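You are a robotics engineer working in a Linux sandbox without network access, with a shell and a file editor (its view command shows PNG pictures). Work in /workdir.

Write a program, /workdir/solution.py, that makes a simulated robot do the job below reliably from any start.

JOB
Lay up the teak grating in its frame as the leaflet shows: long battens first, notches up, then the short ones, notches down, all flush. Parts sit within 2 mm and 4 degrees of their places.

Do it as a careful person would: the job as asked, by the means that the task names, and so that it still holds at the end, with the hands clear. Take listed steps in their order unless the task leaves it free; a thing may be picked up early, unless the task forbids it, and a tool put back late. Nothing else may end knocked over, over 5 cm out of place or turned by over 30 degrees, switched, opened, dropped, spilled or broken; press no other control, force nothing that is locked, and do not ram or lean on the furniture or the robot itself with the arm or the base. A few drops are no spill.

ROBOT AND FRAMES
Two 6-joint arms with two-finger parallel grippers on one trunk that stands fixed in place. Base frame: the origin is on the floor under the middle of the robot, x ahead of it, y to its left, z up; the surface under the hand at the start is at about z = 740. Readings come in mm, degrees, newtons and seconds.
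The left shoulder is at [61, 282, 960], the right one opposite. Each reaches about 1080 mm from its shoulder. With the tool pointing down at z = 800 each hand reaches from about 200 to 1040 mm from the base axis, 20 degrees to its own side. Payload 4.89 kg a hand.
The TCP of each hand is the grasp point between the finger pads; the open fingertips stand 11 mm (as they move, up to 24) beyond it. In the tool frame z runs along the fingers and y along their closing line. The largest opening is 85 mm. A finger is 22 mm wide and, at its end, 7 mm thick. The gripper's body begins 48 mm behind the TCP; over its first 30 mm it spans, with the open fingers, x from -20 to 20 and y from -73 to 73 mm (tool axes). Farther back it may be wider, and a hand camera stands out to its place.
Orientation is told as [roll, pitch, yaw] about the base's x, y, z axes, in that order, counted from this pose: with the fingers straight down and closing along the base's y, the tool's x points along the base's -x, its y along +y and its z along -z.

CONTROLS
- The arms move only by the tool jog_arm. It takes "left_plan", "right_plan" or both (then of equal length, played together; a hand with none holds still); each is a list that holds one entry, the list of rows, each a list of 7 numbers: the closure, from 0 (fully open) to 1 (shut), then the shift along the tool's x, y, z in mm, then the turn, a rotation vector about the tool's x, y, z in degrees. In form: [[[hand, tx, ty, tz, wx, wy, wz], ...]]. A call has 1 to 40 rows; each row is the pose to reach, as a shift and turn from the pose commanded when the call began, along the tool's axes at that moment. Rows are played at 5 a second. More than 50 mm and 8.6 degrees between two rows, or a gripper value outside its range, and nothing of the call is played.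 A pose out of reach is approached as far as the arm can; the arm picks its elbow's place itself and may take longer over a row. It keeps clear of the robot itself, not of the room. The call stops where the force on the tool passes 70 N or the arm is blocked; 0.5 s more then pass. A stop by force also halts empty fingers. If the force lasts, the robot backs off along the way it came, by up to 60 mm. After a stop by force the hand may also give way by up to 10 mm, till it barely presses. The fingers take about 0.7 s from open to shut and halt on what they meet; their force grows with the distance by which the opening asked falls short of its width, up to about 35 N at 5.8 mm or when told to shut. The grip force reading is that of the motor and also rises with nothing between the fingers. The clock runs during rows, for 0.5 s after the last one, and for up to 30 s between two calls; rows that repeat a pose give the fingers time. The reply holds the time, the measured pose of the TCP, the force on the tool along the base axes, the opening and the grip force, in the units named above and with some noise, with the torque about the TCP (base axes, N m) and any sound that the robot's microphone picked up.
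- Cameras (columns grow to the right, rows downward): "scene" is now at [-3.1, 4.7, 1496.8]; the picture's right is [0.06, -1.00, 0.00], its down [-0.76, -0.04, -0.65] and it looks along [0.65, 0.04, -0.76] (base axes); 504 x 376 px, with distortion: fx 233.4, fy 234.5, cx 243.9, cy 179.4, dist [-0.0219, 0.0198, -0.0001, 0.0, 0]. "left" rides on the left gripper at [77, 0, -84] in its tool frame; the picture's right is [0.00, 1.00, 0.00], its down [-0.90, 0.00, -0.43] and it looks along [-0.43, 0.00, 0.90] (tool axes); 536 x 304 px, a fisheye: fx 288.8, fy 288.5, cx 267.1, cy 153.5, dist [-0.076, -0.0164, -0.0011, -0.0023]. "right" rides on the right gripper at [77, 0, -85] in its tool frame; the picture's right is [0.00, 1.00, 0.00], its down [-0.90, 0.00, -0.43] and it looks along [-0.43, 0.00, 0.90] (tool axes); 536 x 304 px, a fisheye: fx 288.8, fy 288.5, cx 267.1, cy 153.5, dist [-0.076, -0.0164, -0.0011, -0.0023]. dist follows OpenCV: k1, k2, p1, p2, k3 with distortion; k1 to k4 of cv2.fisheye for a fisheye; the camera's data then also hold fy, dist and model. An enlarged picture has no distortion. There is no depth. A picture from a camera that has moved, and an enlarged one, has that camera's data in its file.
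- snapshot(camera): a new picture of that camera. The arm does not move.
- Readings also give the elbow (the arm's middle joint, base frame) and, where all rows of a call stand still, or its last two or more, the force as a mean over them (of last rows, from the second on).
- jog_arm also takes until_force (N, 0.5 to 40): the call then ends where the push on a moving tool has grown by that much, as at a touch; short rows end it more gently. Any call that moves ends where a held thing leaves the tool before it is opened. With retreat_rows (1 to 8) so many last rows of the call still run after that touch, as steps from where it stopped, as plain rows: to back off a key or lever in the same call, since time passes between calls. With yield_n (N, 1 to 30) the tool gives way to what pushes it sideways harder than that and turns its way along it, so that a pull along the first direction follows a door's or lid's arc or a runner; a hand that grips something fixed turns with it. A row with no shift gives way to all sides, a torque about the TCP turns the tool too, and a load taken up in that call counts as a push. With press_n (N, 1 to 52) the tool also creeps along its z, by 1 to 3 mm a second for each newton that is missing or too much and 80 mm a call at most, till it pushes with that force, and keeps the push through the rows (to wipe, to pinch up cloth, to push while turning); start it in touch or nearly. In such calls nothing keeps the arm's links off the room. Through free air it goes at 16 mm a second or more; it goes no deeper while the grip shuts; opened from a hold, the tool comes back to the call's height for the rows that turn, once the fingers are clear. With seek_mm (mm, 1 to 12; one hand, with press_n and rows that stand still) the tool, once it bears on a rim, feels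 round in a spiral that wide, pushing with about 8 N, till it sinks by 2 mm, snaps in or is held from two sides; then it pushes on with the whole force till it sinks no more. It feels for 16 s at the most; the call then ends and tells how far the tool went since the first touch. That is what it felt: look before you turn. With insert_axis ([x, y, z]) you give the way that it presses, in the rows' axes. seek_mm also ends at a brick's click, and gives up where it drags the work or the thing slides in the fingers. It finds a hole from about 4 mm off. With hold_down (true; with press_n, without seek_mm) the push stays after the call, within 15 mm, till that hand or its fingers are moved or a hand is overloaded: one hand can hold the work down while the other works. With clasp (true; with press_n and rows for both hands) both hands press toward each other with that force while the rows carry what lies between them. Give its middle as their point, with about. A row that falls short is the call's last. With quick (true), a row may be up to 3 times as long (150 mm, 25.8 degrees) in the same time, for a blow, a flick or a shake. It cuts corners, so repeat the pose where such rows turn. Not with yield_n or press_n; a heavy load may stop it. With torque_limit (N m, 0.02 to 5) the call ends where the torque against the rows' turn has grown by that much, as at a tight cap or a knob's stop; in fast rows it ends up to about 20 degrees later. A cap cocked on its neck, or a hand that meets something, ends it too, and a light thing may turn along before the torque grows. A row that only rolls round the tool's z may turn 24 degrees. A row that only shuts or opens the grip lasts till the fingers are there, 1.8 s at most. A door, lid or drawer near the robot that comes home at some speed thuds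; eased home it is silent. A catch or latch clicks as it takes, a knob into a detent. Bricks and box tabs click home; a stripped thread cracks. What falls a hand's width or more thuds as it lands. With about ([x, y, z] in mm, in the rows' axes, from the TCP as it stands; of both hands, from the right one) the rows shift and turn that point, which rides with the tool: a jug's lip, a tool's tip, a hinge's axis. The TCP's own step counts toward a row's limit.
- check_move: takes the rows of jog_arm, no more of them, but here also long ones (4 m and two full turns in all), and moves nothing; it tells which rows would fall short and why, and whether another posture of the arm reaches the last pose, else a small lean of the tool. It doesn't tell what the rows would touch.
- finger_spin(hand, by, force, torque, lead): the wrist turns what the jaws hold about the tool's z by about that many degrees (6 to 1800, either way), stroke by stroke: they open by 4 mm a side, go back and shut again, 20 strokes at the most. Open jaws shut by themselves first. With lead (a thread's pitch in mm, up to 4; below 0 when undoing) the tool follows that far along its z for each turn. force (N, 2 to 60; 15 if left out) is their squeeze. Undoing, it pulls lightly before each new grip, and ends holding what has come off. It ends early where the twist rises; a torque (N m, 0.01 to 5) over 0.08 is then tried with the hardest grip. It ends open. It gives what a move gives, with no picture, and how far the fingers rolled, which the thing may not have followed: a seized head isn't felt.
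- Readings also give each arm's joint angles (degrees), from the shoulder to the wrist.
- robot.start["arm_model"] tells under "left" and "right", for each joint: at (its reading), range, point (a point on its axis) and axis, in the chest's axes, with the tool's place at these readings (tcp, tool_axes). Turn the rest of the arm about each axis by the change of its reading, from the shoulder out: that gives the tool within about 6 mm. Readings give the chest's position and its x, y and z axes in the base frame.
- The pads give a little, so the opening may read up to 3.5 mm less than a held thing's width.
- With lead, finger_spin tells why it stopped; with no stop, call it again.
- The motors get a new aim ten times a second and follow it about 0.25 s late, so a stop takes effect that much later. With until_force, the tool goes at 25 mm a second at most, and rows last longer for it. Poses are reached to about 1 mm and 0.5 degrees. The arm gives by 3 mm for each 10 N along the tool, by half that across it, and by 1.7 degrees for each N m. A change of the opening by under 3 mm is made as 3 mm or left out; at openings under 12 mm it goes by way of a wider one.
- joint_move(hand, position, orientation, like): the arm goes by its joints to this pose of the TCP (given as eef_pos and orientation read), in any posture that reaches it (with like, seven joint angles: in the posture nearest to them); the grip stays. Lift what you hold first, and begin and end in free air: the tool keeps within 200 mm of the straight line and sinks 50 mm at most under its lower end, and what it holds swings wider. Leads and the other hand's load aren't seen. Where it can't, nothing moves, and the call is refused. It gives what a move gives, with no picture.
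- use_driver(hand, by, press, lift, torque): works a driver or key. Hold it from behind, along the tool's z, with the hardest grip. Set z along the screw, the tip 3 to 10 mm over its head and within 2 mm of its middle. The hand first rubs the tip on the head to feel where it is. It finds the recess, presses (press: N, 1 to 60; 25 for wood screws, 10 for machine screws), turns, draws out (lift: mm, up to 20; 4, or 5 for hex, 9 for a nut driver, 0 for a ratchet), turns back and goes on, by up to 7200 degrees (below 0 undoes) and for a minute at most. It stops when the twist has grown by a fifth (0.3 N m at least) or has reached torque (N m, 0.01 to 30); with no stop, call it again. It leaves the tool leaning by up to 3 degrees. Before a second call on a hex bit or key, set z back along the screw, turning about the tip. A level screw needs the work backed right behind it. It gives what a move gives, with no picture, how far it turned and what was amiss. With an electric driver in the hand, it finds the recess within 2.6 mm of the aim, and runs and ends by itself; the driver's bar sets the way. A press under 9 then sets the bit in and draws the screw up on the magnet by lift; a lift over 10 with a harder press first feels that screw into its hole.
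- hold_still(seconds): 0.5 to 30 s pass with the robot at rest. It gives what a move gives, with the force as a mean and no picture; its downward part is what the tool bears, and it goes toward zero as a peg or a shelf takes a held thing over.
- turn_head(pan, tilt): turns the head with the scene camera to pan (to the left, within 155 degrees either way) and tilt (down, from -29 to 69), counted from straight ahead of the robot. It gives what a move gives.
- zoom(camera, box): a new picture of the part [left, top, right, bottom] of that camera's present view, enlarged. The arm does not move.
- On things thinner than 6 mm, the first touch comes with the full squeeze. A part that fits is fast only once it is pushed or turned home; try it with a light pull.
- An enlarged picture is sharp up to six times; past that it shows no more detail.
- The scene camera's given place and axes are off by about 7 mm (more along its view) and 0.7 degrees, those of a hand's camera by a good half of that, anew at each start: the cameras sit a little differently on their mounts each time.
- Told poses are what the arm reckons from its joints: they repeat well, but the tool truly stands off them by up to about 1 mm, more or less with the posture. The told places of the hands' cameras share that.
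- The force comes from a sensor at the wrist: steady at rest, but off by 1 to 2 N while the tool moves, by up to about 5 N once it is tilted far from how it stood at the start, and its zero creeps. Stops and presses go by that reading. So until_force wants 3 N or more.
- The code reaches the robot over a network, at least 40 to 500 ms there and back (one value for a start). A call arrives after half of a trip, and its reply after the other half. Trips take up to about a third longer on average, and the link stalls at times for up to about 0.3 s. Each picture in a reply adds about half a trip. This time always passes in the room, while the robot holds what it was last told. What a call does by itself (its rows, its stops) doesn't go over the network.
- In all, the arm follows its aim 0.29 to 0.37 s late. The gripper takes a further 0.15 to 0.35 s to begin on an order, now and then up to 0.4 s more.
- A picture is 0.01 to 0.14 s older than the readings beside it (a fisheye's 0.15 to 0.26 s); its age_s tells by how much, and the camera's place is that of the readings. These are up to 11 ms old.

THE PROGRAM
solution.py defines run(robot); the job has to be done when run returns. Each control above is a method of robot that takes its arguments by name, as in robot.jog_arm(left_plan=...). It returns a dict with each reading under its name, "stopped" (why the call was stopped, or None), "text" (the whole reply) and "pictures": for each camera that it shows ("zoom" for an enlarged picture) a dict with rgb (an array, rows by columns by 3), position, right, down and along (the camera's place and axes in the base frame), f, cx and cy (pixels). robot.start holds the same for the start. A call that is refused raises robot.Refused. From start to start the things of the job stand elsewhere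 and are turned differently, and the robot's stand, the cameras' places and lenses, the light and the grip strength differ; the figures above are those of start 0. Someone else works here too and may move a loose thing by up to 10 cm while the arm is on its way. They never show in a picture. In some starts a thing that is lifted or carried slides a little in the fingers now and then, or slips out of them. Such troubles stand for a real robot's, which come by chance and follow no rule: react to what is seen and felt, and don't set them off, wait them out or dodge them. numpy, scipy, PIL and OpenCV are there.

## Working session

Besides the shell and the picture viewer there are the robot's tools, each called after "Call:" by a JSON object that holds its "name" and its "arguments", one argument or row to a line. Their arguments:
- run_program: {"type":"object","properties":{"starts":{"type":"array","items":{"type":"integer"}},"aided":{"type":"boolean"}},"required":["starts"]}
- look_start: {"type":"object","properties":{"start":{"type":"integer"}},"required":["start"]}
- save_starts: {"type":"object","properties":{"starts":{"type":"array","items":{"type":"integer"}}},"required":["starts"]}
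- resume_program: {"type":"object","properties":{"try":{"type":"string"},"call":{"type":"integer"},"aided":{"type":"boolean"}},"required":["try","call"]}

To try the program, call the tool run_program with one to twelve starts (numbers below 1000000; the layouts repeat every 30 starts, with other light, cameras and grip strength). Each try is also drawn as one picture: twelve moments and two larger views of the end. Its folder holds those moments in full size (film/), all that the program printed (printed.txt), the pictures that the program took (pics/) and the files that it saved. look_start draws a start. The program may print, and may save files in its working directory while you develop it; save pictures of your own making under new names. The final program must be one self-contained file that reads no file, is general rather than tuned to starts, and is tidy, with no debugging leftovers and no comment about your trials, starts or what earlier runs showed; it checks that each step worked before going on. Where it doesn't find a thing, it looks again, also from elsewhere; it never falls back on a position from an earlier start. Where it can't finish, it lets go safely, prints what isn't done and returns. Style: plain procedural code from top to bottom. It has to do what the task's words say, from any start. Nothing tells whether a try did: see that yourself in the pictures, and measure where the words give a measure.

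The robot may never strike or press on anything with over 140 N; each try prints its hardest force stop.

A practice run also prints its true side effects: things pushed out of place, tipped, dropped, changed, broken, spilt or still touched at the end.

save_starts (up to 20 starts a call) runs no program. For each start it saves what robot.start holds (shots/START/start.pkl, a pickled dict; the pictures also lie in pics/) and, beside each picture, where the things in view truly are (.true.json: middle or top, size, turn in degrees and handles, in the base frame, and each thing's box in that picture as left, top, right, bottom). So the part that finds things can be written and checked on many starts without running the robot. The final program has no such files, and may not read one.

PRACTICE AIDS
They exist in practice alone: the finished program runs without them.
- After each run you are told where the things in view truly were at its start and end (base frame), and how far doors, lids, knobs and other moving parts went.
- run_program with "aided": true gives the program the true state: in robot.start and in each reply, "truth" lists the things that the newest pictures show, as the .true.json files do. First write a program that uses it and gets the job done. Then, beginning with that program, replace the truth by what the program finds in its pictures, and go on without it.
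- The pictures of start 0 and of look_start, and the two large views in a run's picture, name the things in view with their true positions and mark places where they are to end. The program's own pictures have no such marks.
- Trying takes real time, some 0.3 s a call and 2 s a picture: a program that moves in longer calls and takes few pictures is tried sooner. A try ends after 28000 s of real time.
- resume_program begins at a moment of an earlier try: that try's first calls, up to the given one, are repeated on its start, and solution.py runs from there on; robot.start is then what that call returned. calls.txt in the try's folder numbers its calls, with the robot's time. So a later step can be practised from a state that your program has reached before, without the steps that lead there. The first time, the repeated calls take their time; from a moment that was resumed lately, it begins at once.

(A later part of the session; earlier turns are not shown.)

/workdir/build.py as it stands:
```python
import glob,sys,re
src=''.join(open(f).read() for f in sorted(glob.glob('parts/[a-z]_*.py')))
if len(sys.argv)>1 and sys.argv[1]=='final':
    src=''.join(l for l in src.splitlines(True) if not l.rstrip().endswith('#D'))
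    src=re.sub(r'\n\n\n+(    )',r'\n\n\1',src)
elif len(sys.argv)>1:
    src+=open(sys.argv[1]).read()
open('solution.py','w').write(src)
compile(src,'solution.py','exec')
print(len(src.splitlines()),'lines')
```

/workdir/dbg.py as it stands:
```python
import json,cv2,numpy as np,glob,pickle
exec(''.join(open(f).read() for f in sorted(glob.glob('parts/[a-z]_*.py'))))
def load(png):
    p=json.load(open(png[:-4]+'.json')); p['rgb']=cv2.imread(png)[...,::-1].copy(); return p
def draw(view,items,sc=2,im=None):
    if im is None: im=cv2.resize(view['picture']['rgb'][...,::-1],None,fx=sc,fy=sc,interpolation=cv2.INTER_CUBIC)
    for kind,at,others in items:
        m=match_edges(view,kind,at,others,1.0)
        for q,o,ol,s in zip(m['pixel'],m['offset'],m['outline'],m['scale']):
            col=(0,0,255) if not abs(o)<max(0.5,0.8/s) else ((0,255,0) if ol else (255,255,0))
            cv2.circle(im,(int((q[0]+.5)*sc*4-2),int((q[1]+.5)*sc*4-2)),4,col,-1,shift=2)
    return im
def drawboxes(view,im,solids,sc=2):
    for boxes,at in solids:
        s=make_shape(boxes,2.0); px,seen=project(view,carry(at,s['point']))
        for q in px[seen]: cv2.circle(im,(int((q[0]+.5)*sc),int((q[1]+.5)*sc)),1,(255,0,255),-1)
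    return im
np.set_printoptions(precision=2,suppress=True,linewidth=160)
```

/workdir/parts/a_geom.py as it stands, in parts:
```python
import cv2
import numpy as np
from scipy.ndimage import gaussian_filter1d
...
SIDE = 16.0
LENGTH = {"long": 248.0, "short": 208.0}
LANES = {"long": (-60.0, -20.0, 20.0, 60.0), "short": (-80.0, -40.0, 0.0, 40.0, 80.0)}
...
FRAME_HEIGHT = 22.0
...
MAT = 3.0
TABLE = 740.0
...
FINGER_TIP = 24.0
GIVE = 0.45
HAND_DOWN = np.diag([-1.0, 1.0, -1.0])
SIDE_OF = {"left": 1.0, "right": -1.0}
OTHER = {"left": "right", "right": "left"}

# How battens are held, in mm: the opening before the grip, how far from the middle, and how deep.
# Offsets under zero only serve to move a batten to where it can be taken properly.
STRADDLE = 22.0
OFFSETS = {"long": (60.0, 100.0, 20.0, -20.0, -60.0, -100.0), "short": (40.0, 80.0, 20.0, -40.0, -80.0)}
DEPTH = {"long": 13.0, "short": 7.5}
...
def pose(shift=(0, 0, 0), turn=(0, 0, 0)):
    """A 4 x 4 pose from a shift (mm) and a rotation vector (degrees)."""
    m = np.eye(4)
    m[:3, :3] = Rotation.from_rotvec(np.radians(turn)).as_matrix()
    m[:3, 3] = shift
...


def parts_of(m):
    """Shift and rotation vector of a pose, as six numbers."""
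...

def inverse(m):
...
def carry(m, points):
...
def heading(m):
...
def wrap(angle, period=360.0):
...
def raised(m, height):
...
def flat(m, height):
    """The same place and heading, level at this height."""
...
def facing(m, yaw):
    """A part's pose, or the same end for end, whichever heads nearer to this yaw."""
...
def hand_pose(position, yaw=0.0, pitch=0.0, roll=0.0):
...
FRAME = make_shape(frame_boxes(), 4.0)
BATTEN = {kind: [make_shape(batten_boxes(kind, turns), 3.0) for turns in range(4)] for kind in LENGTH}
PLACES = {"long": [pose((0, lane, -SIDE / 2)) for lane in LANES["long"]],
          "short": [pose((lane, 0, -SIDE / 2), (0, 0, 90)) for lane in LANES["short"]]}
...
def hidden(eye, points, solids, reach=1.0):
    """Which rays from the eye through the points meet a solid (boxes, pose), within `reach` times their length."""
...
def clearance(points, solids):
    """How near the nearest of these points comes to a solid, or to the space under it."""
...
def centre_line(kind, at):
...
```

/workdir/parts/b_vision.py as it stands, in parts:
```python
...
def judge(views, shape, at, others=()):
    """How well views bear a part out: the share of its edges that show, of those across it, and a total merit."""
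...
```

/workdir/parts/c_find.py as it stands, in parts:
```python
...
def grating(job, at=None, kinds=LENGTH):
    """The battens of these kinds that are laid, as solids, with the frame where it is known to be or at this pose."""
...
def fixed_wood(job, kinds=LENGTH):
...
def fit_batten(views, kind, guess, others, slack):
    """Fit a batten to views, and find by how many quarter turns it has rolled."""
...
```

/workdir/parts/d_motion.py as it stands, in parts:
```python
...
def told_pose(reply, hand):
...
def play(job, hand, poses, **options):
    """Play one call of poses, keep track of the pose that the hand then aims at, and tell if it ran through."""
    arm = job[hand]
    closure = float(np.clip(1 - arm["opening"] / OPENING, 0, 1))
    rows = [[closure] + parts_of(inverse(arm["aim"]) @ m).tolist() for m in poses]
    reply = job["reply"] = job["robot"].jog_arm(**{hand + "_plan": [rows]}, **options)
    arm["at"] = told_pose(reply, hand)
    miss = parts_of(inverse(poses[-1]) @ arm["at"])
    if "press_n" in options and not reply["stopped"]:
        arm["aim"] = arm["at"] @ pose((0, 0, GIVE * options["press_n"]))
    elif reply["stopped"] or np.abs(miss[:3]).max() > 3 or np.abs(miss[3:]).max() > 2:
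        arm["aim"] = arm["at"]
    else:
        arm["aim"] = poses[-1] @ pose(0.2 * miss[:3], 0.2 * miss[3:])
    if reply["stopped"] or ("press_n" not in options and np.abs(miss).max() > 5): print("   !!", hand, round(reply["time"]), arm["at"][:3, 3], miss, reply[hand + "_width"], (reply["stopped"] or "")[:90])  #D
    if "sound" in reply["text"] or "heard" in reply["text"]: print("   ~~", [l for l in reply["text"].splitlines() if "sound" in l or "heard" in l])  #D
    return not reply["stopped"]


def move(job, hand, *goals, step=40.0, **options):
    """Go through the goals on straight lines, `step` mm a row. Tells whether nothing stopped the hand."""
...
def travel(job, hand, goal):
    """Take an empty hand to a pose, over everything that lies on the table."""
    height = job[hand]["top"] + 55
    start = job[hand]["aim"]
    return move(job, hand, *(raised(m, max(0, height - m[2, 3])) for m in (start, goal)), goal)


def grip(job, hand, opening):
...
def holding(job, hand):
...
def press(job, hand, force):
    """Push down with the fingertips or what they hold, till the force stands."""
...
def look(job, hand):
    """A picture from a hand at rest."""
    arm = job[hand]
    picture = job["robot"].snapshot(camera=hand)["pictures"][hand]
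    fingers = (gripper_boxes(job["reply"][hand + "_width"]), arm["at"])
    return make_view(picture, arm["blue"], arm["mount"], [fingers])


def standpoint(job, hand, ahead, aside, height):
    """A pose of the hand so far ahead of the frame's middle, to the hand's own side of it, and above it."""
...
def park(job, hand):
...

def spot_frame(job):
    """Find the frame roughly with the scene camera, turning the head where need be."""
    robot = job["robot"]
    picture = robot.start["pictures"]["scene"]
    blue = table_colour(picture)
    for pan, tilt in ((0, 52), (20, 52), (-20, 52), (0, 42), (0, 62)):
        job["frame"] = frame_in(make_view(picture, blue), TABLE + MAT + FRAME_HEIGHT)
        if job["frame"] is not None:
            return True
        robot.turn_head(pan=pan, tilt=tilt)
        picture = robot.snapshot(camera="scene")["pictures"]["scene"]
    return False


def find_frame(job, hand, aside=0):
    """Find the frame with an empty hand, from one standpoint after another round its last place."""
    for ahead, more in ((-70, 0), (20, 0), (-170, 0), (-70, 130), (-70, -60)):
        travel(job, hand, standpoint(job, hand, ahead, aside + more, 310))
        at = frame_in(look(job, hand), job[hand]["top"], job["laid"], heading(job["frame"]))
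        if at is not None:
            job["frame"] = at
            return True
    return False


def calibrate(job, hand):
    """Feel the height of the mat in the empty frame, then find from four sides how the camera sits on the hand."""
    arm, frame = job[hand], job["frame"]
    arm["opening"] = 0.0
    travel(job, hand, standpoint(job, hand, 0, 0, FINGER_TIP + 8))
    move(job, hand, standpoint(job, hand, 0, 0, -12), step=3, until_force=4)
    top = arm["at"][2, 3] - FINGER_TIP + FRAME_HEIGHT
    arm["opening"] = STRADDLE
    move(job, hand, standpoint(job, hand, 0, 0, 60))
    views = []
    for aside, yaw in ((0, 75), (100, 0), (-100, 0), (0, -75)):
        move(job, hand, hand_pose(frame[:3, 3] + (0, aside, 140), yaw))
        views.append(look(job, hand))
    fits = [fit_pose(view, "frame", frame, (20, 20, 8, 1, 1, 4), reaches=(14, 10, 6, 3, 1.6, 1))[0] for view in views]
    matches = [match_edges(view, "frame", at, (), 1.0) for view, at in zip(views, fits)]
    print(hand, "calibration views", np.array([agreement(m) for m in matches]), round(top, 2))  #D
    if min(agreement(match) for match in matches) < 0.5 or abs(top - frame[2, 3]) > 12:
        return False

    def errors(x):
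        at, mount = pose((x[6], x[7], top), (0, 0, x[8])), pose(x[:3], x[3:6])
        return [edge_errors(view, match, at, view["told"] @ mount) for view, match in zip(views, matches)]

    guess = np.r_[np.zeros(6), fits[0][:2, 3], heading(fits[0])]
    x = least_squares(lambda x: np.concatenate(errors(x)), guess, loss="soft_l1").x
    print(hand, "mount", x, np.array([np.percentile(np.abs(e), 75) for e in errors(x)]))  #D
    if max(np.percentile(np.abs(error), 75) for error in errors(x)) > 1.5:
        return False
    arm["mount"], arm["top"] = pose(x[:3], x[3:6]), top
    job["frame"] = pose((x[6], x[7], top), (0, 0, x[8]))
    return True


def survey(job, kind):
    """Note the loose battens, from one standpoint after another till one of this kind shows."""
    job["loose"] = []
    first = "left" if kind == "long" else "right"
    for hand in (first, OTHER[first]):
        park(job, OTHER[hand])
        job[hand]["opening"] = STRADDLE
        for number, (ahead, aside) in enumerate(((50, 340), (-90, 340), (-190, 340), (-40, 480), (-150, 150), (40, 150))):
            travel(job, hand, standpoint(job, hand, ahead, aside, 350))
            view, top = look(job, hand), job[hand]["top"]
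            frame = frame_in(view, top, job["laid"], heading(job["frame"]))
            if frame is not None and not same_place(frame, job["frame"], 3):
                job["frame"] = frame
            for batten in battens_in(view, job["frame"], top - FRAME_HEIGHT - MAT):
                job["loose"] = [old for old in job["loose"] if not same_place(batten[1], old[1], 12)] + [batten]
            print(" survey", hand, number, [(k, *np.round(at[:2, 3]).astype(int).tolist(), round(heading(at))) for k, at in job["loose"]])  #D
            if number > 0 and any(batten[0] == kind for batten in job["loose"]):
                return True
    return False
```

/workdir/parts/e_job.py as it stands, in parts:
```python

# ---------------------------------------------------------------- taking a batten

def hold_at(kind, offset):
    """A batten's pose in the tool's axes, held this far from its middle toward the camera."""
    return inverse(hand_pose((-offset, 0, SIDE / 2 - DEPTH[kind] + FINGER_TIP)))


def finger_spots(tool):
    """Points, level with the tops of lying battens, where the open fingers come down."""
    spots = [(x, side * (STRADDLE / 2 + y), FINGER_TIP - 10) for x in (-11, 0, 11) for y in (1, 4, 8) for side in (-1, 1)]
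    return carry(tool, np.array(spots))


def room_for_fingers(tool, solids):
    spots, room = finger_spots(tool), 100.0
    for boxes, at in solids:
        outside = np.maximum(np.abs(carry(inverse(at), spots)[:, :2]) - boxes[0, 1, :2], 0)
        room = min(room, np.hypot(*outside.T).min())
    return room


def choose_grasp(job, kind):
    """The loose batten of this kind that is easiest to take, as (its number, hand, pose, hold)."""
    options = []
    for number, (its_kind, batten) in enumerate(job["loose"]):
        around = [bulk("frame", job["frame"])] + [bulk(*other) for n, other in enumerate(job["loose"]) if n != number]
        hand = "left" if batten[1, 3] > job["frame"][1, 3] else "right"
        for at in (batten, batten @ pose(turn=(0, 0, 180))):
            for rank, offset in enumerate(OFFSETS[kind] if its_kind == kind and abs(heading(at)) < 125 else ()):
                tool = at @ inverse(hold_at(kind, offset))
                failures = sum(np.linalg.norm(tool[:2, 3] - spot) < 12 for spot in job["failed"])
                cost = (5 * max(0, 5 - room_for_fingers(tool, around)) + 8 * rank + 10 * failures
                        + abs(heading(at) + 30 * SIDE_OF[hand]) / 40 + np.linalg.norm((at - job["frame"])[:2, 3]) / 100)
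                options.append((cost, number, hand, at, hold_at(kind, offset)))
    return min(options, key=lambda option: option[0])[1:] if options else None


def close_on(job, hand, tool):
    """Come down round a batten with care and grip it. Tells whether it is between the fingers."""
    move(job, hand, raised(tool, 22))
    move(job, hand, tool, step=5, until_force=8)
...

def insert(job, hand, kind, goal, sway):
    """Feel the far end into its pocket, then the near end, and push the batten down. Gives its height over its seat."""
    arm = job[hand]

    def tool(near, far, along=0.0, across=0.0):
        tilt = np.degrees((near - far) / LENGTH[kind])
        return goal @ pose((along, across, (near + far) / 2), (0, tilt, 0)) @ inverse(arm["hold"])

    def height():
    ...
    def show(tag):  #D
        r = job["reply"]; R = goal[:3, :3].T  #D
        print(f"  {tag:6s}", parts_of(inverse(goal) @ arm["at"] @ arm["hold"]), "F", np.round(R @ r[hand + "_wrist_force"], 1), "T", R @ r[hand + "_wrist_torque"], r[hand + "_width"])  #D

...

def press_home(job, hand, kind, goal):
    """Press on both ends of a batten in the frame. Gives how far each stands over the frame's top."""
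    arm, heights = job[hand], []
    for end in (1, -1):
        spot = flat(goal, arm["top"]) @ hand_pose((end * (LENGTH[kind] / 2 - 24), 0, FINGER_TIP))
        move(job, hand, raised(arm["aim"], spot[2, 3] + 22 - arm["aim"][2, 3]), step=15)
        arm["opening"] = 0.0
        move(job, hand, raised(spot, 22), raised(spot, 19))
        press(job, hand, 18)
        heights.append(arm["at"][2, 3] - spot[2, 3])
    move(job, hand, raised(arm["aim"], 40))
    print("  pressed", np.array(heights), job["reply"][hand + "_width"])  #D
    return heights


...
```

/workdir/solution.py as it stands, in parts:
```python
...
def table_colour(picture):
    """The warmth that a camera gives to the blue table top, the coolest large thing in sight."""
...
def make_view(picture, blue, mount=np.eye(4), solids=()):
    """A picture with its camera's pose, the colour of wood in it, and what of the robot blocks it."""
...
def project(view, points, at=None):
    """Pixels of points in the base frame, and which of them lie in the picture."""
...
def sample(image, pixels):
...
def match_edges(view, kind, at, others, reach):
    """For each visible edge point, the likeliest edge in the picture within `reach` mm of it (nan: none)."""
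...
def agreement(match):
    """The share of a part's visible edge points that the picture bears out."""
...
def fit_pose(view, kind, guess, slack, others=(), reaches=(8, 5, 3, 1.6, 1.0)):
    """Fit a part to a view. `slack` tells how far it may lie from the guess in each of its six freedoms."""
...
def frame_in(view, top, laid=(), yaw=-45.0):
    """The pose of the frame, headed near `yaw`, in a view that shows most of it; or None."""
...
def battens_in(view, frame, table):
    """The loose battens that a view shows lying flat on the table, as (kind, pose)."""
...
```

```bash
cd /workdir && python - <<'E'
s=open('parts/d_motion.py').read()
s=s.replace('''    if "press_n" in options and not reply["stopped"]:
        arm["aim"] = arm["at"] @ pose((0, 0, GIVE * options["press_n"]))
    elif reply["stopped"] or np.abs(miss[:3]).max() > 3 or np.abs(miss[3:]).max() > 2:
        arm["aim"] = arm["at"]
''','''    if reply["stopped"]:
        arm["aim"] = arm["at"]
    elif "press_n" in options or np.abs(miss[:3]).max() > 3 or np.abs(miss[3:]).max() > 2:
        arm["aim"] = arm["at"] @ pose((0, 0, GIVE * options.get("press_n", max(reply[hand + "_wrist_force"][2], 0))))
''')
s=s.replace('print("   !!"','log("   !!"').replace('print("   ~~"','log("   ~~"').replace('print(hand,','log(hand,')
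s=s.replace('height = job[hand]["top"] + 55','height = job[hand]["top"] + 75')
s=s.replace('arm["blue"]','arm["table"]')
a=s.index('def spot_frame'); b=s.index('def calibrate')
s=s[:a]+'''def spot_frame(job):
    """Find the frame roughly with the scene camera, turning the head where need be."""
    robot, top = job["robot"], job["frame"][2, 3]
    picture = robot.start["pictures"]["scene"]
    table = table_colour(picture)
    for pan, tilt in ((0, 52), (20, 52), (-20, 52), (0, 42), (0, 62), (0, 52)):
        eye, along = np.array(picture["position"]), np.array(picture["along"])
        if frame_in(job, [make_view(picture, table)], eye + along * (top - eye[2]) / along[2], top):
            return True
        robot.turn_head(pan=pan, tilt=tilt)
        picture = robot.snapshot(camera="scene")["pictures"]["scene"]
    return False


def find_frame(job, hand):
    """Find the frame with an empty hand, from one standpoint after another round its last place."""
    for ahead, aside in ((-70, 0), (20, 0), (-170, 0), (-70, 130), (-70, -60)):
        travel(job, hand, standpoint(job, hand, ahead, aside, 310))
        if frame_in(job, [look(job, hand)], job["frame"][:3, 3], job[hand]["top"]):
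            return True
    return False


'''+s[b:]
s=s.replace('''    fits = [fit_pose(view, "frame", frame, (20, 20, 8, 1, 1, 4), reaches=(14, 10, 6, 3, 1.6, 1))[0] for view in views]
    matches = [match_edges(view, "frame", at, (), 1.0) for view, at in zip(views, fits)]
''','''    fits = [fit_pose([view], FRAME, frame, (20, 20, 8, 1, 1, 4), (), (14, 10, 6, 3, 1.6, 1)) for view in views]
    matches = [match_edges(view, FRAME, fit["at"], (), 1.0) for view, fit in zip(views, fits)]
''')
s=s.replace('np.array([agreement(m) for m in matches])','np.array([fit["edges"] for fit in fits])')
s=s.replace('min(agreement(match) for match in matches)','min(fit["edges"] for fit in fits)')
s=s.replace('fits[0][:2, 3], heading(fits[0])','fits[0]["at"][:2, 3], heading(fits[0]["at"])')
a=s.index('def survey')
s=s[:a]+'''def overview(job, left):
    """Views from four standpoints round a point so far to the left of the frame, and the height of the frame's top."""
    hand = "left" if left > 0 else "right"
    park(job, OTHER[hand])
    job[hand]["opening"] = STRADDLE
    views = []
    for ahead, aside in ((60, -80), (60, 80), (-110, 80), (-110, -80)):
        travel(job, hand, standpoint(job, hand, ahead, abs(left) + aside, 350))
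        views.append(look(job, hand))
    frame_in(job, views, job["frame"][:3, 3], job[hand]["top"])
    return views, job[hand]["top"]


def survey(job, kind, stretches):
    """Note the loose battens of this kind, looking at one stretch of the table after another till some show."""
    for left in stretches:
        middle = job["frame"][:3, 3] + (0, left, 0)
        views, top = overview(job, left)
        log("survey", kind, round(left), dump(job, views, kind=kind, middle=middle, top=top))  #D
        job["loose"] = battens_in(job, views, kind, middle, top - FRAME_HEIGHT - MAT)
        log("   found", len(job["loose"]), "of", len(LANES[kind]) - len(job["laid"][kind]), truth(job, kind))  #D
        if job["loose"]:
            return True
    return False
'''
open('parts/d_motion.py','w').write(s)

old=open('parts/e_job.py').read()
ins=old[old.index('def insert'):old.index('def press_home')].replace('print(f"  {tag','log(f"  {tag')
open('parts/e_job.py','w').write('''

# ---------------------------------------------------------------- taking a batten

def hold_at(kind, offset):
    """A batten's pose in the tool's axes, held this far from its middle toward the camera."""
    return inverse(hand_pose((-offset, 0, SIDE / 2 - DEPTH[kind] + FINGER_TIP)))


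def finger_spots(tool):
    """Points where the tips of the open fingers come down."""
    return carry(tool, np.array([(x, side * (STRADDLE / 2 + y), FINGER_TIP)
                                 for x in (-11, 0, 11) for y in (1, 4, 8) for side in (-1, 1)]))


def solids_round(job, kind, batten):
    """All known wood but this batten."""
    return fixed_wood(job) + [(BATTEN[kind][other["turns"]]["boxes"], other["at"])
                              for other in job["loose"] if other is not batten]


def can_right(hand, turns):
    """Whether a batten rolled by so many quarter turns gets nearer to upright when this hand passes it on."""
    return turns != 0 and (turns - SIDE_OF[hand]) % 4 != 2


def choose_grasp(job, kind):
    """The best grasp of a loose batten, as (batten, hand, its pose headed away from the camera, offset).

    Battens that lie on the frame or on others come first, then the nearest, so that little is carried over others.
    """
    options = []
    for batten in job["loose"]:
        around, line = solids_round(job, kind, batten), centre_line(kind, batten["at"])
        away = (batten["at"] - job["frame"])[:3, 3]
        on_frame = clearance(line - (0, 0, 100), [(FRAME["boxes"], job["frame"])]) < SIDE / 2
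        tries = [spot for spot in job["tried"] if np.hypot(*(line[:, :2] - spot).T).min() < 12]
        order = np.hypot(*away[:2]) / 12 - 2 * away[2] - 70 * on_frame + 8 * len(tries) ** 2
        for hand, sign, (rank, offset) in product(SIDE_OF, (1, -1), enumerate(OFFSETS[kind])):
            at, turns = batten["at"] @ pose(turn=(0, 0, 90 - 90 * sign)), sign * batten["turns"] % 4
            if SIDE_OF[hand] * away[1] < -130 or abs(heading(at)) > 125:
                continue
            tool = at @ inverse(hold_at(kind, offset))
            room = clearance(finger_spots(tool), around)
            cost = (order + 8 * rank + 5 * max(0, 5 - room) + 50 * (room < 1) + 30 * (turns and not can_right(hand, turns))
                    + 12 * sum(np.hypot(*(tool[:2, 3] - spot)) < 12 for spot in tries)
                    + abs(heading(at) + 30 * SIDE_OF[hand]) / 40 + 5 * (hand != HAND_FOR[kind]))
            options.append((cost, batten, hand, at, offset))
    return min(options, key=lambda option: option[0])[1:]


def inspect(job, hand, kind, at, offset, around):
    """Look at a batten from the side and from just above its grasp. Gives its fit, or None if it isn't there."""
    arm, hold = job[hand], hold_at(kind, offset)
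    park(job, OTHER[hand])
    arm["opening"] = STRADDLE
    views = []
    for aside, height in ((np.copysign(80, at[1, 0]), 85), (0, 45)):
        travel(job, hand, raised(flat(at, at[2, 3]) @ pose((0, aside, 0)) @ inverse(hold), height))
        views.append(look(job, hand))
    log(kind, hand, round(job["reply"]["time"]), "inspect", at[:3, 3], round(heading(at), 1), "offset", offset, dump(job, views, kind=kind, at=at, around=around, offset=offset))  #D
    batten = fit_batten(views, kind, at, around, (6, 4, 4, 0.5, 2, 2))
    lying = flat(batten["at"], arm["top"] - FRAME_HEIGHT - MAT + SIDE / 2)
    if np.abs(centre_line(kind, batten["at"]) - centre_line(kind, lying)).max() < 3:
        batten["at"] = lying
    spots, eye = finger_spots(batten["at"] @ inverse(hold)), views[-1]["at"][:3, 3]
    pixels, seen = project(views[-1], spots)
    seen &= ~hidden(eye, spots, views[-1]["solids"]) & ~hidden(eye, spots, around, 1.5)
    blocked = (seen & (sample(views[-1]["wood"], pixels) > 0.5)).sum() > 2
    if blocked: log("      blocked")  #D
    return batten if batten["edges"] > 0.55 and batten["cross"] > 0.35 and not blocked else None


def close_on(job, hand, at, hold):
    """Come down round a batten with care and grip it. Tells whether it is between the fingers."""
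    arm, tool = job[hand], at @ inverse(hold)
    opening, arm["hold"] = arm["opening"], hold
    move(job, hand, tool @ pose((0, 0, -22)))
    move(job, hand, tool, step=5, until_force=8)
    if (inverse(arm["at"]) @ tool)[2, 3] < 4:
        grip(job, hand, 0.0)
        if holding(job, hand):
            return True
    let_go(job, hand, opening)
    return False


def let_go(job, hand, opening=STRADDLE):
    """Stop pushing, open the fingers and draw them back."""
    arm = job[hand]
    move(job, hand, arm["at"])
    grip(job, hand, opening)
    move(job, hand, arm["aim"] @ pose((0, 0, -50)), step=20)


# ---------------------------------------------------------------- carrying a batten

def bring(job, hand, goal):
    """Carry the held batten low over the table to above a pose, turning it about its middle clear of the back."""
    arm = job[hand]
    height = arm["top"] + SIDE / 2 + 20
    start, goal = flat(arm["aim"] @ arm["hold"], height), flat(goal, height)
    ways = [start, goal]
    if abs(heading(goal) - heading(start)) > 30:
        back = min(start[0, 3], goal[0, 3], job["frame"][0, 3])
        turns = np.linspace(heading(start), heading(goal), 7)
        sides = np.linspace(start[1, 3], goal[1, 3], 7)
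        ways[1:1] = [pose((back, side, height), (0, 0, turn)) for side, turn in zip(sides, turns)]
    ways = [way @ inverse(arm["hold"]) for way in ways]
    return (holding(job, hand) and move(job, hand, ways[0], step=15) and move(job, hand, *ways[1:], step=32)
            and holding(job, hand))


def hand_over(job, giver, kind):
    """Pass the held batten to the other hand, each leaning to its own side, which rolls it by a quarter turn."""
    taker, given = OTHER[giver], job[giver]["hold"]
    level = pose(job["frame"][:3, 3] + (-20, 0, 50))
    leaning = {hand: level @ pose(turn=(-45 * SIDE_OF[hand], 0, 0)) for hand in SIDE_OF}
    if not (bring(job, giver, level) and move(job, giver, level @ inverse(given), leaning[giver] @ inverse(given))):
        return False
    taken = hold_at(kind, np.copysign(OFFSETS[kind][0], given[0, 3]))
    job[taker]["opening"] = 2 * SIDE
    travel(job, taker, leaning[taker] @ inverse(taken) @ pose((0, 0, -100)))
    passed = close_on(job, taker, leaning[taker], taken)
    free, busy = (giver, taker) if passed else (taker, giver)
    let_go(job, free, 2 * SIDE)
    park(job, free)
    move(job, busy, level @ inverse(job[busy]["hold"]))
    return passed


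def put_down(job, hand):
    """Rest the held batten on top of the frame, between two lanes. Gives its pose there, or None if it was lost."""
    arm = job[hand]
    rest = facing(job["frame"] @ pose((20, 0, SIDE / 2), (0, 0, 90)), -45 * SIDE_OF[hand])
    if bring(job, hand, rest):
        move(job, hand, raised(rest, -FRAME_HEIGHT - MAT) @ inverse(arm["hold"]), step=4, until_force=5)
    at = flat(arm["at"] @ arm["hold"], rest[2, 3]) if holding(job, hand) else None
    let_go(job, hand, STRADDLE + 6)
    return at


def set_aside(job, hand, kind, turns):
    """Put down a batten that can't be laid as it is held, rolled toward upright if need be. Tells whether that worked."""
    if can_right(hand, turns) and hand_over(job, hand, kind):
        hand, turns = OTHER[hand], (turns - SIDE_OF[hand]) % 4
    at = put_down(job, hand)
    log("  set aside", hand, turns, at if at is None else at[:3, 3])  #D
    if at is not None:
        job["loose"].append({"at": at, "turns": turns})
    return at is not None


# ---------------------------------------------------------------- laying a batten

def free_lanes(job, kind):
    return [lane for lane in range(len(LANES[kind])) if lane not in job["laid"][kind]]


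def seat_of(job, hand, kind, lane):
    """A batten's pose in a lane, headed as suits this hand."""
    return facing(flat(job["frame"], job[hand]["top"]) @ PLACES[kind][lane], -45 * SIDE_OF[hand])


def lane_holding(job, hand, kind, batten):
    """The free lane in which this batten already lies, the right way up and nearly flush; or None."""
    for lane in free_lanes(job, kind):
        seat = seat_of(job, hand, kind, lane)
        gap = centre_line(kind, inverse(seat) @ facing(batten["at"], heading(seat))) - centre_line(kind, np.eye(4))
        if batten["turns"] == 0 and np.abs(gap).max() < 4.5:
            return lane
    return None


def sight(job, hand, kind):
    """See in one picture how the batten sits in the fingers and where the frame is. Gives both fits."""
    arm, views, shape = job[hand], [look(job, hand)], BATTEN[kind][0]
    job["frame"] = flat(job["frame"], arm["top"])
    tag = dump(job, views, kind=kind, at=arm["at"] @ arm["hold"])  #D
    batten = fit_pose(views, shape, arm["at"] @ arm["hold"], (5, 1, 2, 0.5, 2, 1.5), fixed_wood(job), (10, 5, 2, 1.6, 1))
    frame = fit_pose(views, FRAME, job["frame"], (3, 3, 1, 0.3, 0.3, 1),
                     grating(job) + [(shape["boxes"], batten["at"])], (5, 3, 1.6, 1))
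    log("  in hand", parts_of(inverse(arm["at"] @ arm["hold"]) @ batten["at"]), "%.2f %.2f" % (batten["edges"], batten["cross"]), "frame", parts_of(inverse(job["frame"]) @ frame["at"]), round(frame["edges"], 2), tag)  #D
    return batten, frame


'''+ins+'''def seat(job, hand, kind, lane):
    """Carry the held batten to a lane, feel it in and let go. Tells whether it went in."""
    arm = job[hand]
    for sway in (1.0, 1.0, 1.4, 1.8):
        over = seat_of(job, hand, kind, lane) @ pose((-28, 0, 24))
        if not (bring(job, hand, over) and move(job, hand, over @ inverse(arm["hold"]), step=10)):
            return False
        batten, frame = sight(job, hand, kind)
        if frame["edges"] < 0.55:
            if not bring(job, hand, pose((-40, 330 * SIDE_OF[hand], 0)) @ over):
                return False
            find_frame(job, OTHER[hand])
            park(job, OTHER[hand])
            continue
        if batten["edges"] < 0.55 or batten["cross"] < 0.3:
            return False
        arm["hold"], job["frame"] = inverse(arm["at"]) @ batten["at"], flat(frame["at"], arm["top"])
        height = insert(job, hand, kind, facing(frame["at"] @ PLACES[kind][lane], heading(over)), sway)
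        # The fingers beside a short batten may come to rest on the long ones before it is all the way down.
        depth = SIDE / 2 + FINGER_TIP - inverse(arm["hold"])[2, 3]
        if holding(job, hand) and height < 2 + (depth if kind == "short" else 0):
            let_go(job, hand)
            return True
    return False


def press_home(job, hand, kind, lane):
    """Press on both ends of a batten in its lane with the fingertips. Tells whether both lie flush with the frame."""
    arm = job[hand]
    arm["opening"] = 0.0
    for force in (18, 30):
        heights = []
        for end in (1, -1):
            spot = seat_of(job, hand, kind, lane) @ hand_pose((end * (LENGTH[kind] / 2 - 24), 0, SIDE / 2 + FINGER_TIP))
            travel(job, hand, raised(spot, 19))
            press(job, hand, force)
            heights.append(arm["at"][2, 3] - spot[2, 3])
        move(job, hand, raised(arm["aim"], 50))
        log("  pressed", np.array(heights), job["reply"][hand + "_width"])  #D
        if -2.5 < min(heights) and max(heights) < 1.3:
            return True
    return False


def handle_one(job, kind):
    """Take a loose batten, and lay it or put it where it can be taken better. Tells whether that went as meant."""
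    loose, hand, at, offset = choose_grasp(job, kind)
    around, hold = solids_round(job, kind, loose), hold_at(kind, offset)
    job["loose"] = [other for other in job["loose"] if other is not loose]
    job["tried"].append((at @ inverse(hold))[:2, 3])
    batten = inspect(job, hand, kind, at, offset, around)
    if batten is None:
        return False
    lane = lane_holding(job, hand, kind, batten)
    if lane is None:
        job[hand]["opening"] = STRADDLE + np.clip(clearance(finger_spots(batten["at"] @ inverse(hold)), around) - 3, 0, 6)
        if not close_on(job, hand, batten["at"], hold):
            return False
        lane = free_lanes(job, kind)[0]
        if batten["turns"] or offset < 0 or not seat(job, hand, kind, lane):
            return set_aside(job, hand, kind, batten["turns"])
    if not press_home(job, hand, kind, lane):
        return False
    job["laid"][kind].append(lane)
    return True


def check_laid(job, kind):
    """Look at the grating from above, and free the lanes whose batten doesn't show. Tells whether all do."""
    views, _ = overview(job, SIDE_OF[HAND_FOR[kind]])
    wood, lanes = fixed_wood(job), job["laid"][kind]
    shares = [judge(views, BATTEN[kind][0], job["frame"] @ PLACES[kind][lane], wood)["edges"] for lane in lanes]
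    log("check", kind, np.array(shares), dump(job, views, kind=kind))  #D
    job["laid"][kind] = [lane for lane, share in zip(lanes, shares) if share > 0.4]
    return not free_lanes(job, kind)


# ---------------------------------------------------------------- the job

def prepare(job):
    """Find the frame and get both hands' measures on it."""
    if not spot_frame(job):
        return False
    for hand in ("right", "left"):
        park(job, OTHER[hand])
        if not any(find_frame(job, hand) and calibrate(job, hand) for _ in range(3)):
            return False
    return True


def lay_all(job, kind):
    """Lay the battens of one kind. After a mishap, look first where it happened. Tells whether all lie flush."""
    beside = 350 * SIDE_OF[HAND_FOR[kind]]
    job["loose"], job["tried"], mishap, in_vain = [], [], [], 0
    for _ in range(30):
        if not free_lanes(job, kind) and check_laid(job, kind):
            return True
        if not job["loose"] and not survey(job, kind, mishap + [beside, beside / 3, -beside / 3, -beside]):
            in_vain += 1
            if in_vain == 3:
                break
        elif handle_one(job, kind):
            mishap = []
        else:
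            low = min((job[hand]["at"] for hand in SIDE_OF), key=lambda at: at[2, 3])
            job["loose"], mishap = [], [np.clip((low - job["frame"])[1, 3], -350, 350)]
    return False


def start_job(robot):
    top = TABLE + MAT + FRAME_HEIGHT
    job = {"robot": robot, "reply": robot.start, "frame": pose((0, 0, top), (0, 0, -45)),
           "laid": {"long": [], "short": []}, "loose": [], "tried": []}
    for hand in SIDE_OF:
        at = told_pose(robot.start, hand)
        job[hand] = {"aim": at, "at": at, "opening": STRADDLE, "mount": np.eye(4), "top": top,
                     "table": table_colour(robot.start["pictures"][hand])}
    return job


def run(robot):
    job = start_job(robot)
    try:
        if not prepare(job):
            print("Not done: the frame wasn't found, so nothing is laid.")
            return
        if lay_all(job, "long"):
            lay_all(job, "short")
    except robot.Refused as refusal:
        print("The robot refused a move:", refusal)
    for hand in SIDE_OF:
        if holding(job, hand):
            put_down(job, hand)
        park(job, hand)
    for kind in LENGTH:
        if free_lanes(job, kind):
            print(f"Not done: {len(free_lanes(job, kind))} of the {kind} battens aren't laid flush.")
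''')
s=open('parts/a_geom.py').read()
s=s.replace('import cv2\n','from itertools import product\n\nimport cv2\n',1)
s=s.replace('SIDE_OF = {"left": 1.0, "right": -1.0}','SIDE_OF = {"left": 1, "right": -1}')
s=s.replace('OTHER = {"left": "right", "right": "left"}\n','OTHER = {"left": "right", "right": "left"}\nHAND_FOR = {"long": "left", "short": "right"}\n')
open('parts/a_geom.py','w').write(s)
open('debug.py','w').write('''

import pickle, os
np.set_printoptions(precision=2, suppress=True, linewidth=220)
_LOG = open("log.txt", "w") if not globals().get("OFFLINE") else None
_N = [0]
def log(*a):
    if _LOG is None:
        if not globals().get("QUIET"): print(*a)
    else: print(*a, file=_LOG, flush=True)
def dump(job, views, **more):
    if _LOG is None: return ""
    _N[0] += 1
    hand = min(SIDE_OF, key=lambda h: np.linalg.norm(job[h]["at"][:3, 3] - views[-1]["at"][:3, 3]))
    d = dict(more, frame=job["frame"], laid={k: list(v) for k, v in job["laid"].items()}, truth=job["reply"].get("truth"), table=job[hand]["table"], mount=job[hand]["mount"], hand=hand,
             views=[(dict({k: x for k, x in v["picture"].items() if k != "rgb"}, png=cv2.imencode(".png", v["picture"]["rgb"])[1]), v["solids"]) for v in views])
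    pickle.dump(d, open("d%03d.pkl" % _N[0], "wb"))
    return "d%03d" % _N[0]
def truth(job, kind):
    t = job["reply"].get("truth")
    if not t: return ""
    t = t["things"] if isinstance(t, dict) else t
    return [(*np.round(x["centre"]).astype(int).tolist(), round(x["yaw"]), x["tilt"]) for x in t if x["name"].startswith(kind)]
''')
open('build.py','w').write('''import glob,sys,re
src=''.join(open(f).read() for f in sorted(glob.glob('parts/[a-z]_*.py')))
if len(sys.argv)>1 and sys.argv[1]=='final':
    src=''.join(l for l in src.splitlines(True) if not l.rstrip().endswith('#D'))
    src=re.sub(r'\\n\\n\\n+(    )',r'\\n\\n\\1',src)
else:
    src+=open('debug.py').read()
    for f in sys.argv[1:]: src+=open(f).read()
open('solution.py','w').write(src)
compile(src,'solution.py','exec')
print(len(src.splitlines()),'lines')
''')
open('dbg.py','w').write('''import json,cv2,numpy as np,glob,pickle,sys,time
OFFLINE=True
exec(''.join(open(f).read() for f in sorted(glob.glob('parts/[a-z]_*.py')))+open('debug.py').read())
def load(png):
    p=json.load(open(png[:-4]+'.json')); p['rgb']=cv2.imread(png)[...,::-1].copy(); return p
def undump(f):
    d=pickle.load(open(f,'rb'))
    d['views']=[make_view(dict(p,rgb=cv2.imdecode(p['png'],1)),d['table'],d['mount'],s) for p,s in d['views']]
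    return d
def draw(view,items,sc=2,im=None):
    if im is None: im=cv2.resize(view['picture']['rgb'][...,::-1],None,fx=sc,fy=sc,interpolation=cv2.INTER_CUBIC)
    for shape,at,others in items:
        m=match_edges(view,shape,at,others,1.0)
        for q,o,ol,s in zip(m['pixel'],m['offset'],m['outline'],m['scale']):
            col=(0,0,255) if not abs(o)<max(0.6,0.8/s) else ((0,255,0) if ol else (255,255,0))
            cv2.circle(im,(int((q[0]+.5)*sc*4-2),int((q[1]+.5)*sc*4-2)),4,col,-1,shift=2)
    return im
def tile(ims,n):
    ims=ims+[np.zeros_like(ims[0])]*(-len(ims)%n)
    return np.vstack([np.hstack(ims[i:i+n]) for i in range(0,len(ims),n)])
''')
E
cat > t3.py <<'E'
exec(open('dbg.py').read())
QUIET=True
for s in range(30):
    T=json.load(open(f'shots/{s}/pics/000_scene.true.json'))['things']
    F=[t for t in T if 'frame' in t['name']][0]
    P=load(f'shots/{s}/pics/000_scene.png')
    job={"frame": pose((0,0,765),(0,0,-45)),"laid":{"long":[],"short":[]}}
    eye, along = np.array(P["position"]), np.array(P["along"])
    out=[]
    log=lambda *a: out.append(a)
    t0=time.time(); ok=frame_in(job,[make_view(P,table_colour(P))],eye+along*(765-eye[2])/along[2],765)
    print(s,ok,round(time.time()-t0,2),job['frame'][:2,3]-F['centre'][:2],round(wrap(heading(job['frame'])-F['yaw'],180),1),[round(float(a[1]),2) for a in out if 'peak' in a[0]],[a[-1] for a in out if 'frame_in' in a[0]])
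E
python t3.py
```

```text
0 True 0.32 [-3.84 -3.98] 0.8 [0.97, 0.59, 0.53] [np.float64(0.88)]
1 True 0.26 [-16.58   3.34] -0.3 [0.98, 0.57, 0.5] [np.float64(0.95)]
2 True 0.27 [-1.69  3.15] 0.3 [0.94, 0.53, 0.53] [np.float64(0.94)]
3 True 0.27 [ 2.54 -0.73] -0.3 [0.96, 0.6, 0.56] [np.float64(0.91)]
4 True 0.28 [ 1.63 11.2 ] -0.1 [0.96, 0.57, 0.53] [np.float64(0.94)]
5 True 0.34 [15.52 -3.11] 0.1 [0.97, 0.54, 0.49] [np.float64(0.91)]
6 True 0.29 [-7.02 -6.11] -0.5 [0.97, 0.53, 0.53] [np.float64(0.94)]
7 True 0.29 [ -7.95 -13.21] 0.4 [0.95, 0.58, 0.54] [np.float64(0.94)]
8 True 0.29 [-26.05   8.71] -0.3 [0.99, 0.58, 0.53] [np.float64(0.71)]
9 True 0.29 [ 5.13 -0.19] -0.3 [0.98, 0.67, 0.54] [np.float64(0.94)]
10 True 0.33 [-5.1  -5.87] 0.2 [0.94, 0.63, 0.49] [np.float64(0.93)]
11 True 0.28 [-2.11 -0.  ] 0.6 [0.97, 0.55, 0.51] [np.float64(0.92)]
12 True 0.25 [ -4.12 -14.19] -1.0 [0.95, 0.61, 0.54] [np.float64(0.96)]
13 True 0.26 [-12.08   4.45] 0.1 [0.94, 0.64, 0.53] [np.float64(0.97)]
14 True 0.29 [4.35 7.61] 1.0 [0.96, 0.57, 0.47] [np.float64(0.93)]
15 True 0.32 [-3.15  2.85] -0.1 [0.93, 0.69, 0.65] [np.float64(0.92)]
16 True 0.3 [-9.55 -8.26] -0.6 [0.99, 0.55, 0.51] [np.float64(0.69)]
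17 True 0.3 [-0.81  4.81] 0.1 [0.98, 0.56, 0.56] [np.float64(0.95)]
18 True 0.31 [ 3.32 -8.05] -0.3 [0.95, 0.6, 0.49] [np.float64(0.92)]
19 True 0.32 [ 1.73 -6.17] -0.5 [0.95, 0.56, 0.53] [np.float64(0.95)]
20 True 0.3 [10.94  5.8 ] -0.5 [0.91, 0.58, 0.55] [np.float64(0.92)]
21 True 0.29 [ 2.11 -1.54] -0.0 [0.89, 0.58, 0.56] [np.float64(0.96)]
22 True 0.35 [9.16 6.66] -0.5 [0.91, 0.59, 0.54] [np.float64(0.89)]
23 True 0.32 [ 10.92 -17.61] -0.1 [0.99, 0.53, 0.51] [np.float64(0.94)]
24 True 0.39 [2.09 3.3 ] 0.9 [0.95, 0.61, 0.53] [np.float64(0.93)]
25 True 0.39 [10.54 -2.22] 0.0 [0.92, 0.66, 0.54] [np.float64(0.95)]
26 True 0.29 [1.   2.81] -0.1 [0.97, 0.56, 0.55] [np.float64(0.9)]
27 True 0.3 [-9.61 10.66] 0.4 [0.89, 0.57, 0.56] [np.float64(0.9)]
28 True 0.36 [ 1.98 -4.32] -0.8 [0.98, 0.57, 0.5] [np.float64(0.93)]
29 True 0.3 [ -1.79 -14.62] -0.5 [0.98, 0.56, 0.55] [np.float64(0.93)]
```

```bash
cd /workdir && cat > drop.py <<'E'


_seat = seat
_R = {}
def seat(job, hand, kind, lane):
    rng = _R.setdefault("rng", np.random.default_rng(int(abs(job["robot"].start["left_eef_pos"][0]) * 10) + SEED))
    n = _R[kind, lane] = _R.get((kind, lane), 0) + 1
    if n > 1 or rng.random() > SHARE:
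        return _seat(job, hand, kind, lane)
    arm = job[hand]
    start, goal = arm["aim"] @ arm["hold"], seat_of(job, hand, kind, lane)
    f = rng.uniform(0.35, 1.0)
    yaw = heading(start) + (heading(goal) - heading(start)) * f + rng.normal() * 20
    at = pose(start[:3, 3] * (1 - f) + goal[:3, 3] * f, (0, 0, np.clip(yaw, -120, 120)))
    if not bring(job, hand, at):
        return False
    roll = rng.choice([-60, 60]) if rng.random() < ROLLS else 0
    if roll:
        m = arm["aim"] @ arm["hold"]
        move(job, hand, raised(m, 20) @ inverse(arm["hold"]), raised(m, 20) @ pose(turn=(roll, 0, 0)) @ inverse(arm["hold"]))
    log("DROP", kind, hand, at[:2, 3], round(heading(at)), "f %.2f" % f, "roll", roll)
    grip(job, hand, 50)
    move(job, hand, raised(arm["aim"], 60))
    move(job, hand, hand_pose(arm["aim"][:3, 3], heading(at)))
    grip(job, hand, 0.0)
    return False
E
echo 'SEED, SHARE, ROLLS = 0, 0.7, 0.0' > cfg.py; python build.py drop.py cfg.py
```

```text
1043 lines
```

Call:
{"name": "run_program", "arguments": {
  "starts": [61],
  "aided": true
}}

```text
start 61: the program ran to its end; ended at 1802 s after 858 calls; force stops 0; side effects: none; picture: runs/010_start61/film.png
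truly, at the start (base frame, mm): grating frame middle [611.0, -1.0, 754.0], turned -90.0 degrees; long batten middle [492.0, 303.0, 748.0], turned -73.0 degrees; long batten middle [583.0, 356.0, 748.0], turned -99.0 degrees; long batten middle [641.0, 364.0, 748.0], turned -90.0 degrees; long batten middle [710.0, 334.0, 748.0], turned -104.0 degrees; short batten middle [554.0, -181.0, 748.0], turned -7.0 degrees; short batten middle [532.0, -243.0, 748.0], turned 172.0 degrees; short batten middle [667.0, -307.0, 748.0], turned -6.0 degrees; short batten middle [599.0, -384.0, 748.0], turned 7.0 degrees; short batten middle [600.0, -496.0, 748.0], turned 17.0 degrees; leaflet middle [871.0, 300.0, 873.0], turned 90.0 degrees; leaflet middle [895.0, -359.0, 873.0], turned -89.0 degrees
truly, at the end (base frame, mm): grating frame middle [613.0, -6.0, 754.0], turned -90.0 degrees; long batten middle [553.0, -6.0, 757.0], turned -90.0 degrees; long batten middle [593.0, -6.0, 767.0], turned -90.0 degrees; long batten middle [641.0, 364.0, 748.0], turned -90.0 degrees; long batten middle [612.0, -26.0, 784.0], turned 0.0 degrees; short batten middle [554.0, -181.0, 748.0], turned -7.0 degrees; short batten middle [532.0, -243.0, 748.0], turned 172.0 degrees; short batten middle [667.0, -307.0, 748.0], turned -6.0 degrees; short batten middle [599.0, -384.0, 748.0], turned 7.0 degrees; short batten middle [600.0, -496.0, 748.0], turned 17.0 degrees; leaflet middle [895.0, -359.0, 873.0], turned -89.0 degrees
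Not done: 3 of the long battens aren't laid flush.
Not done: 5 of the short battens aren't laid flush.
```

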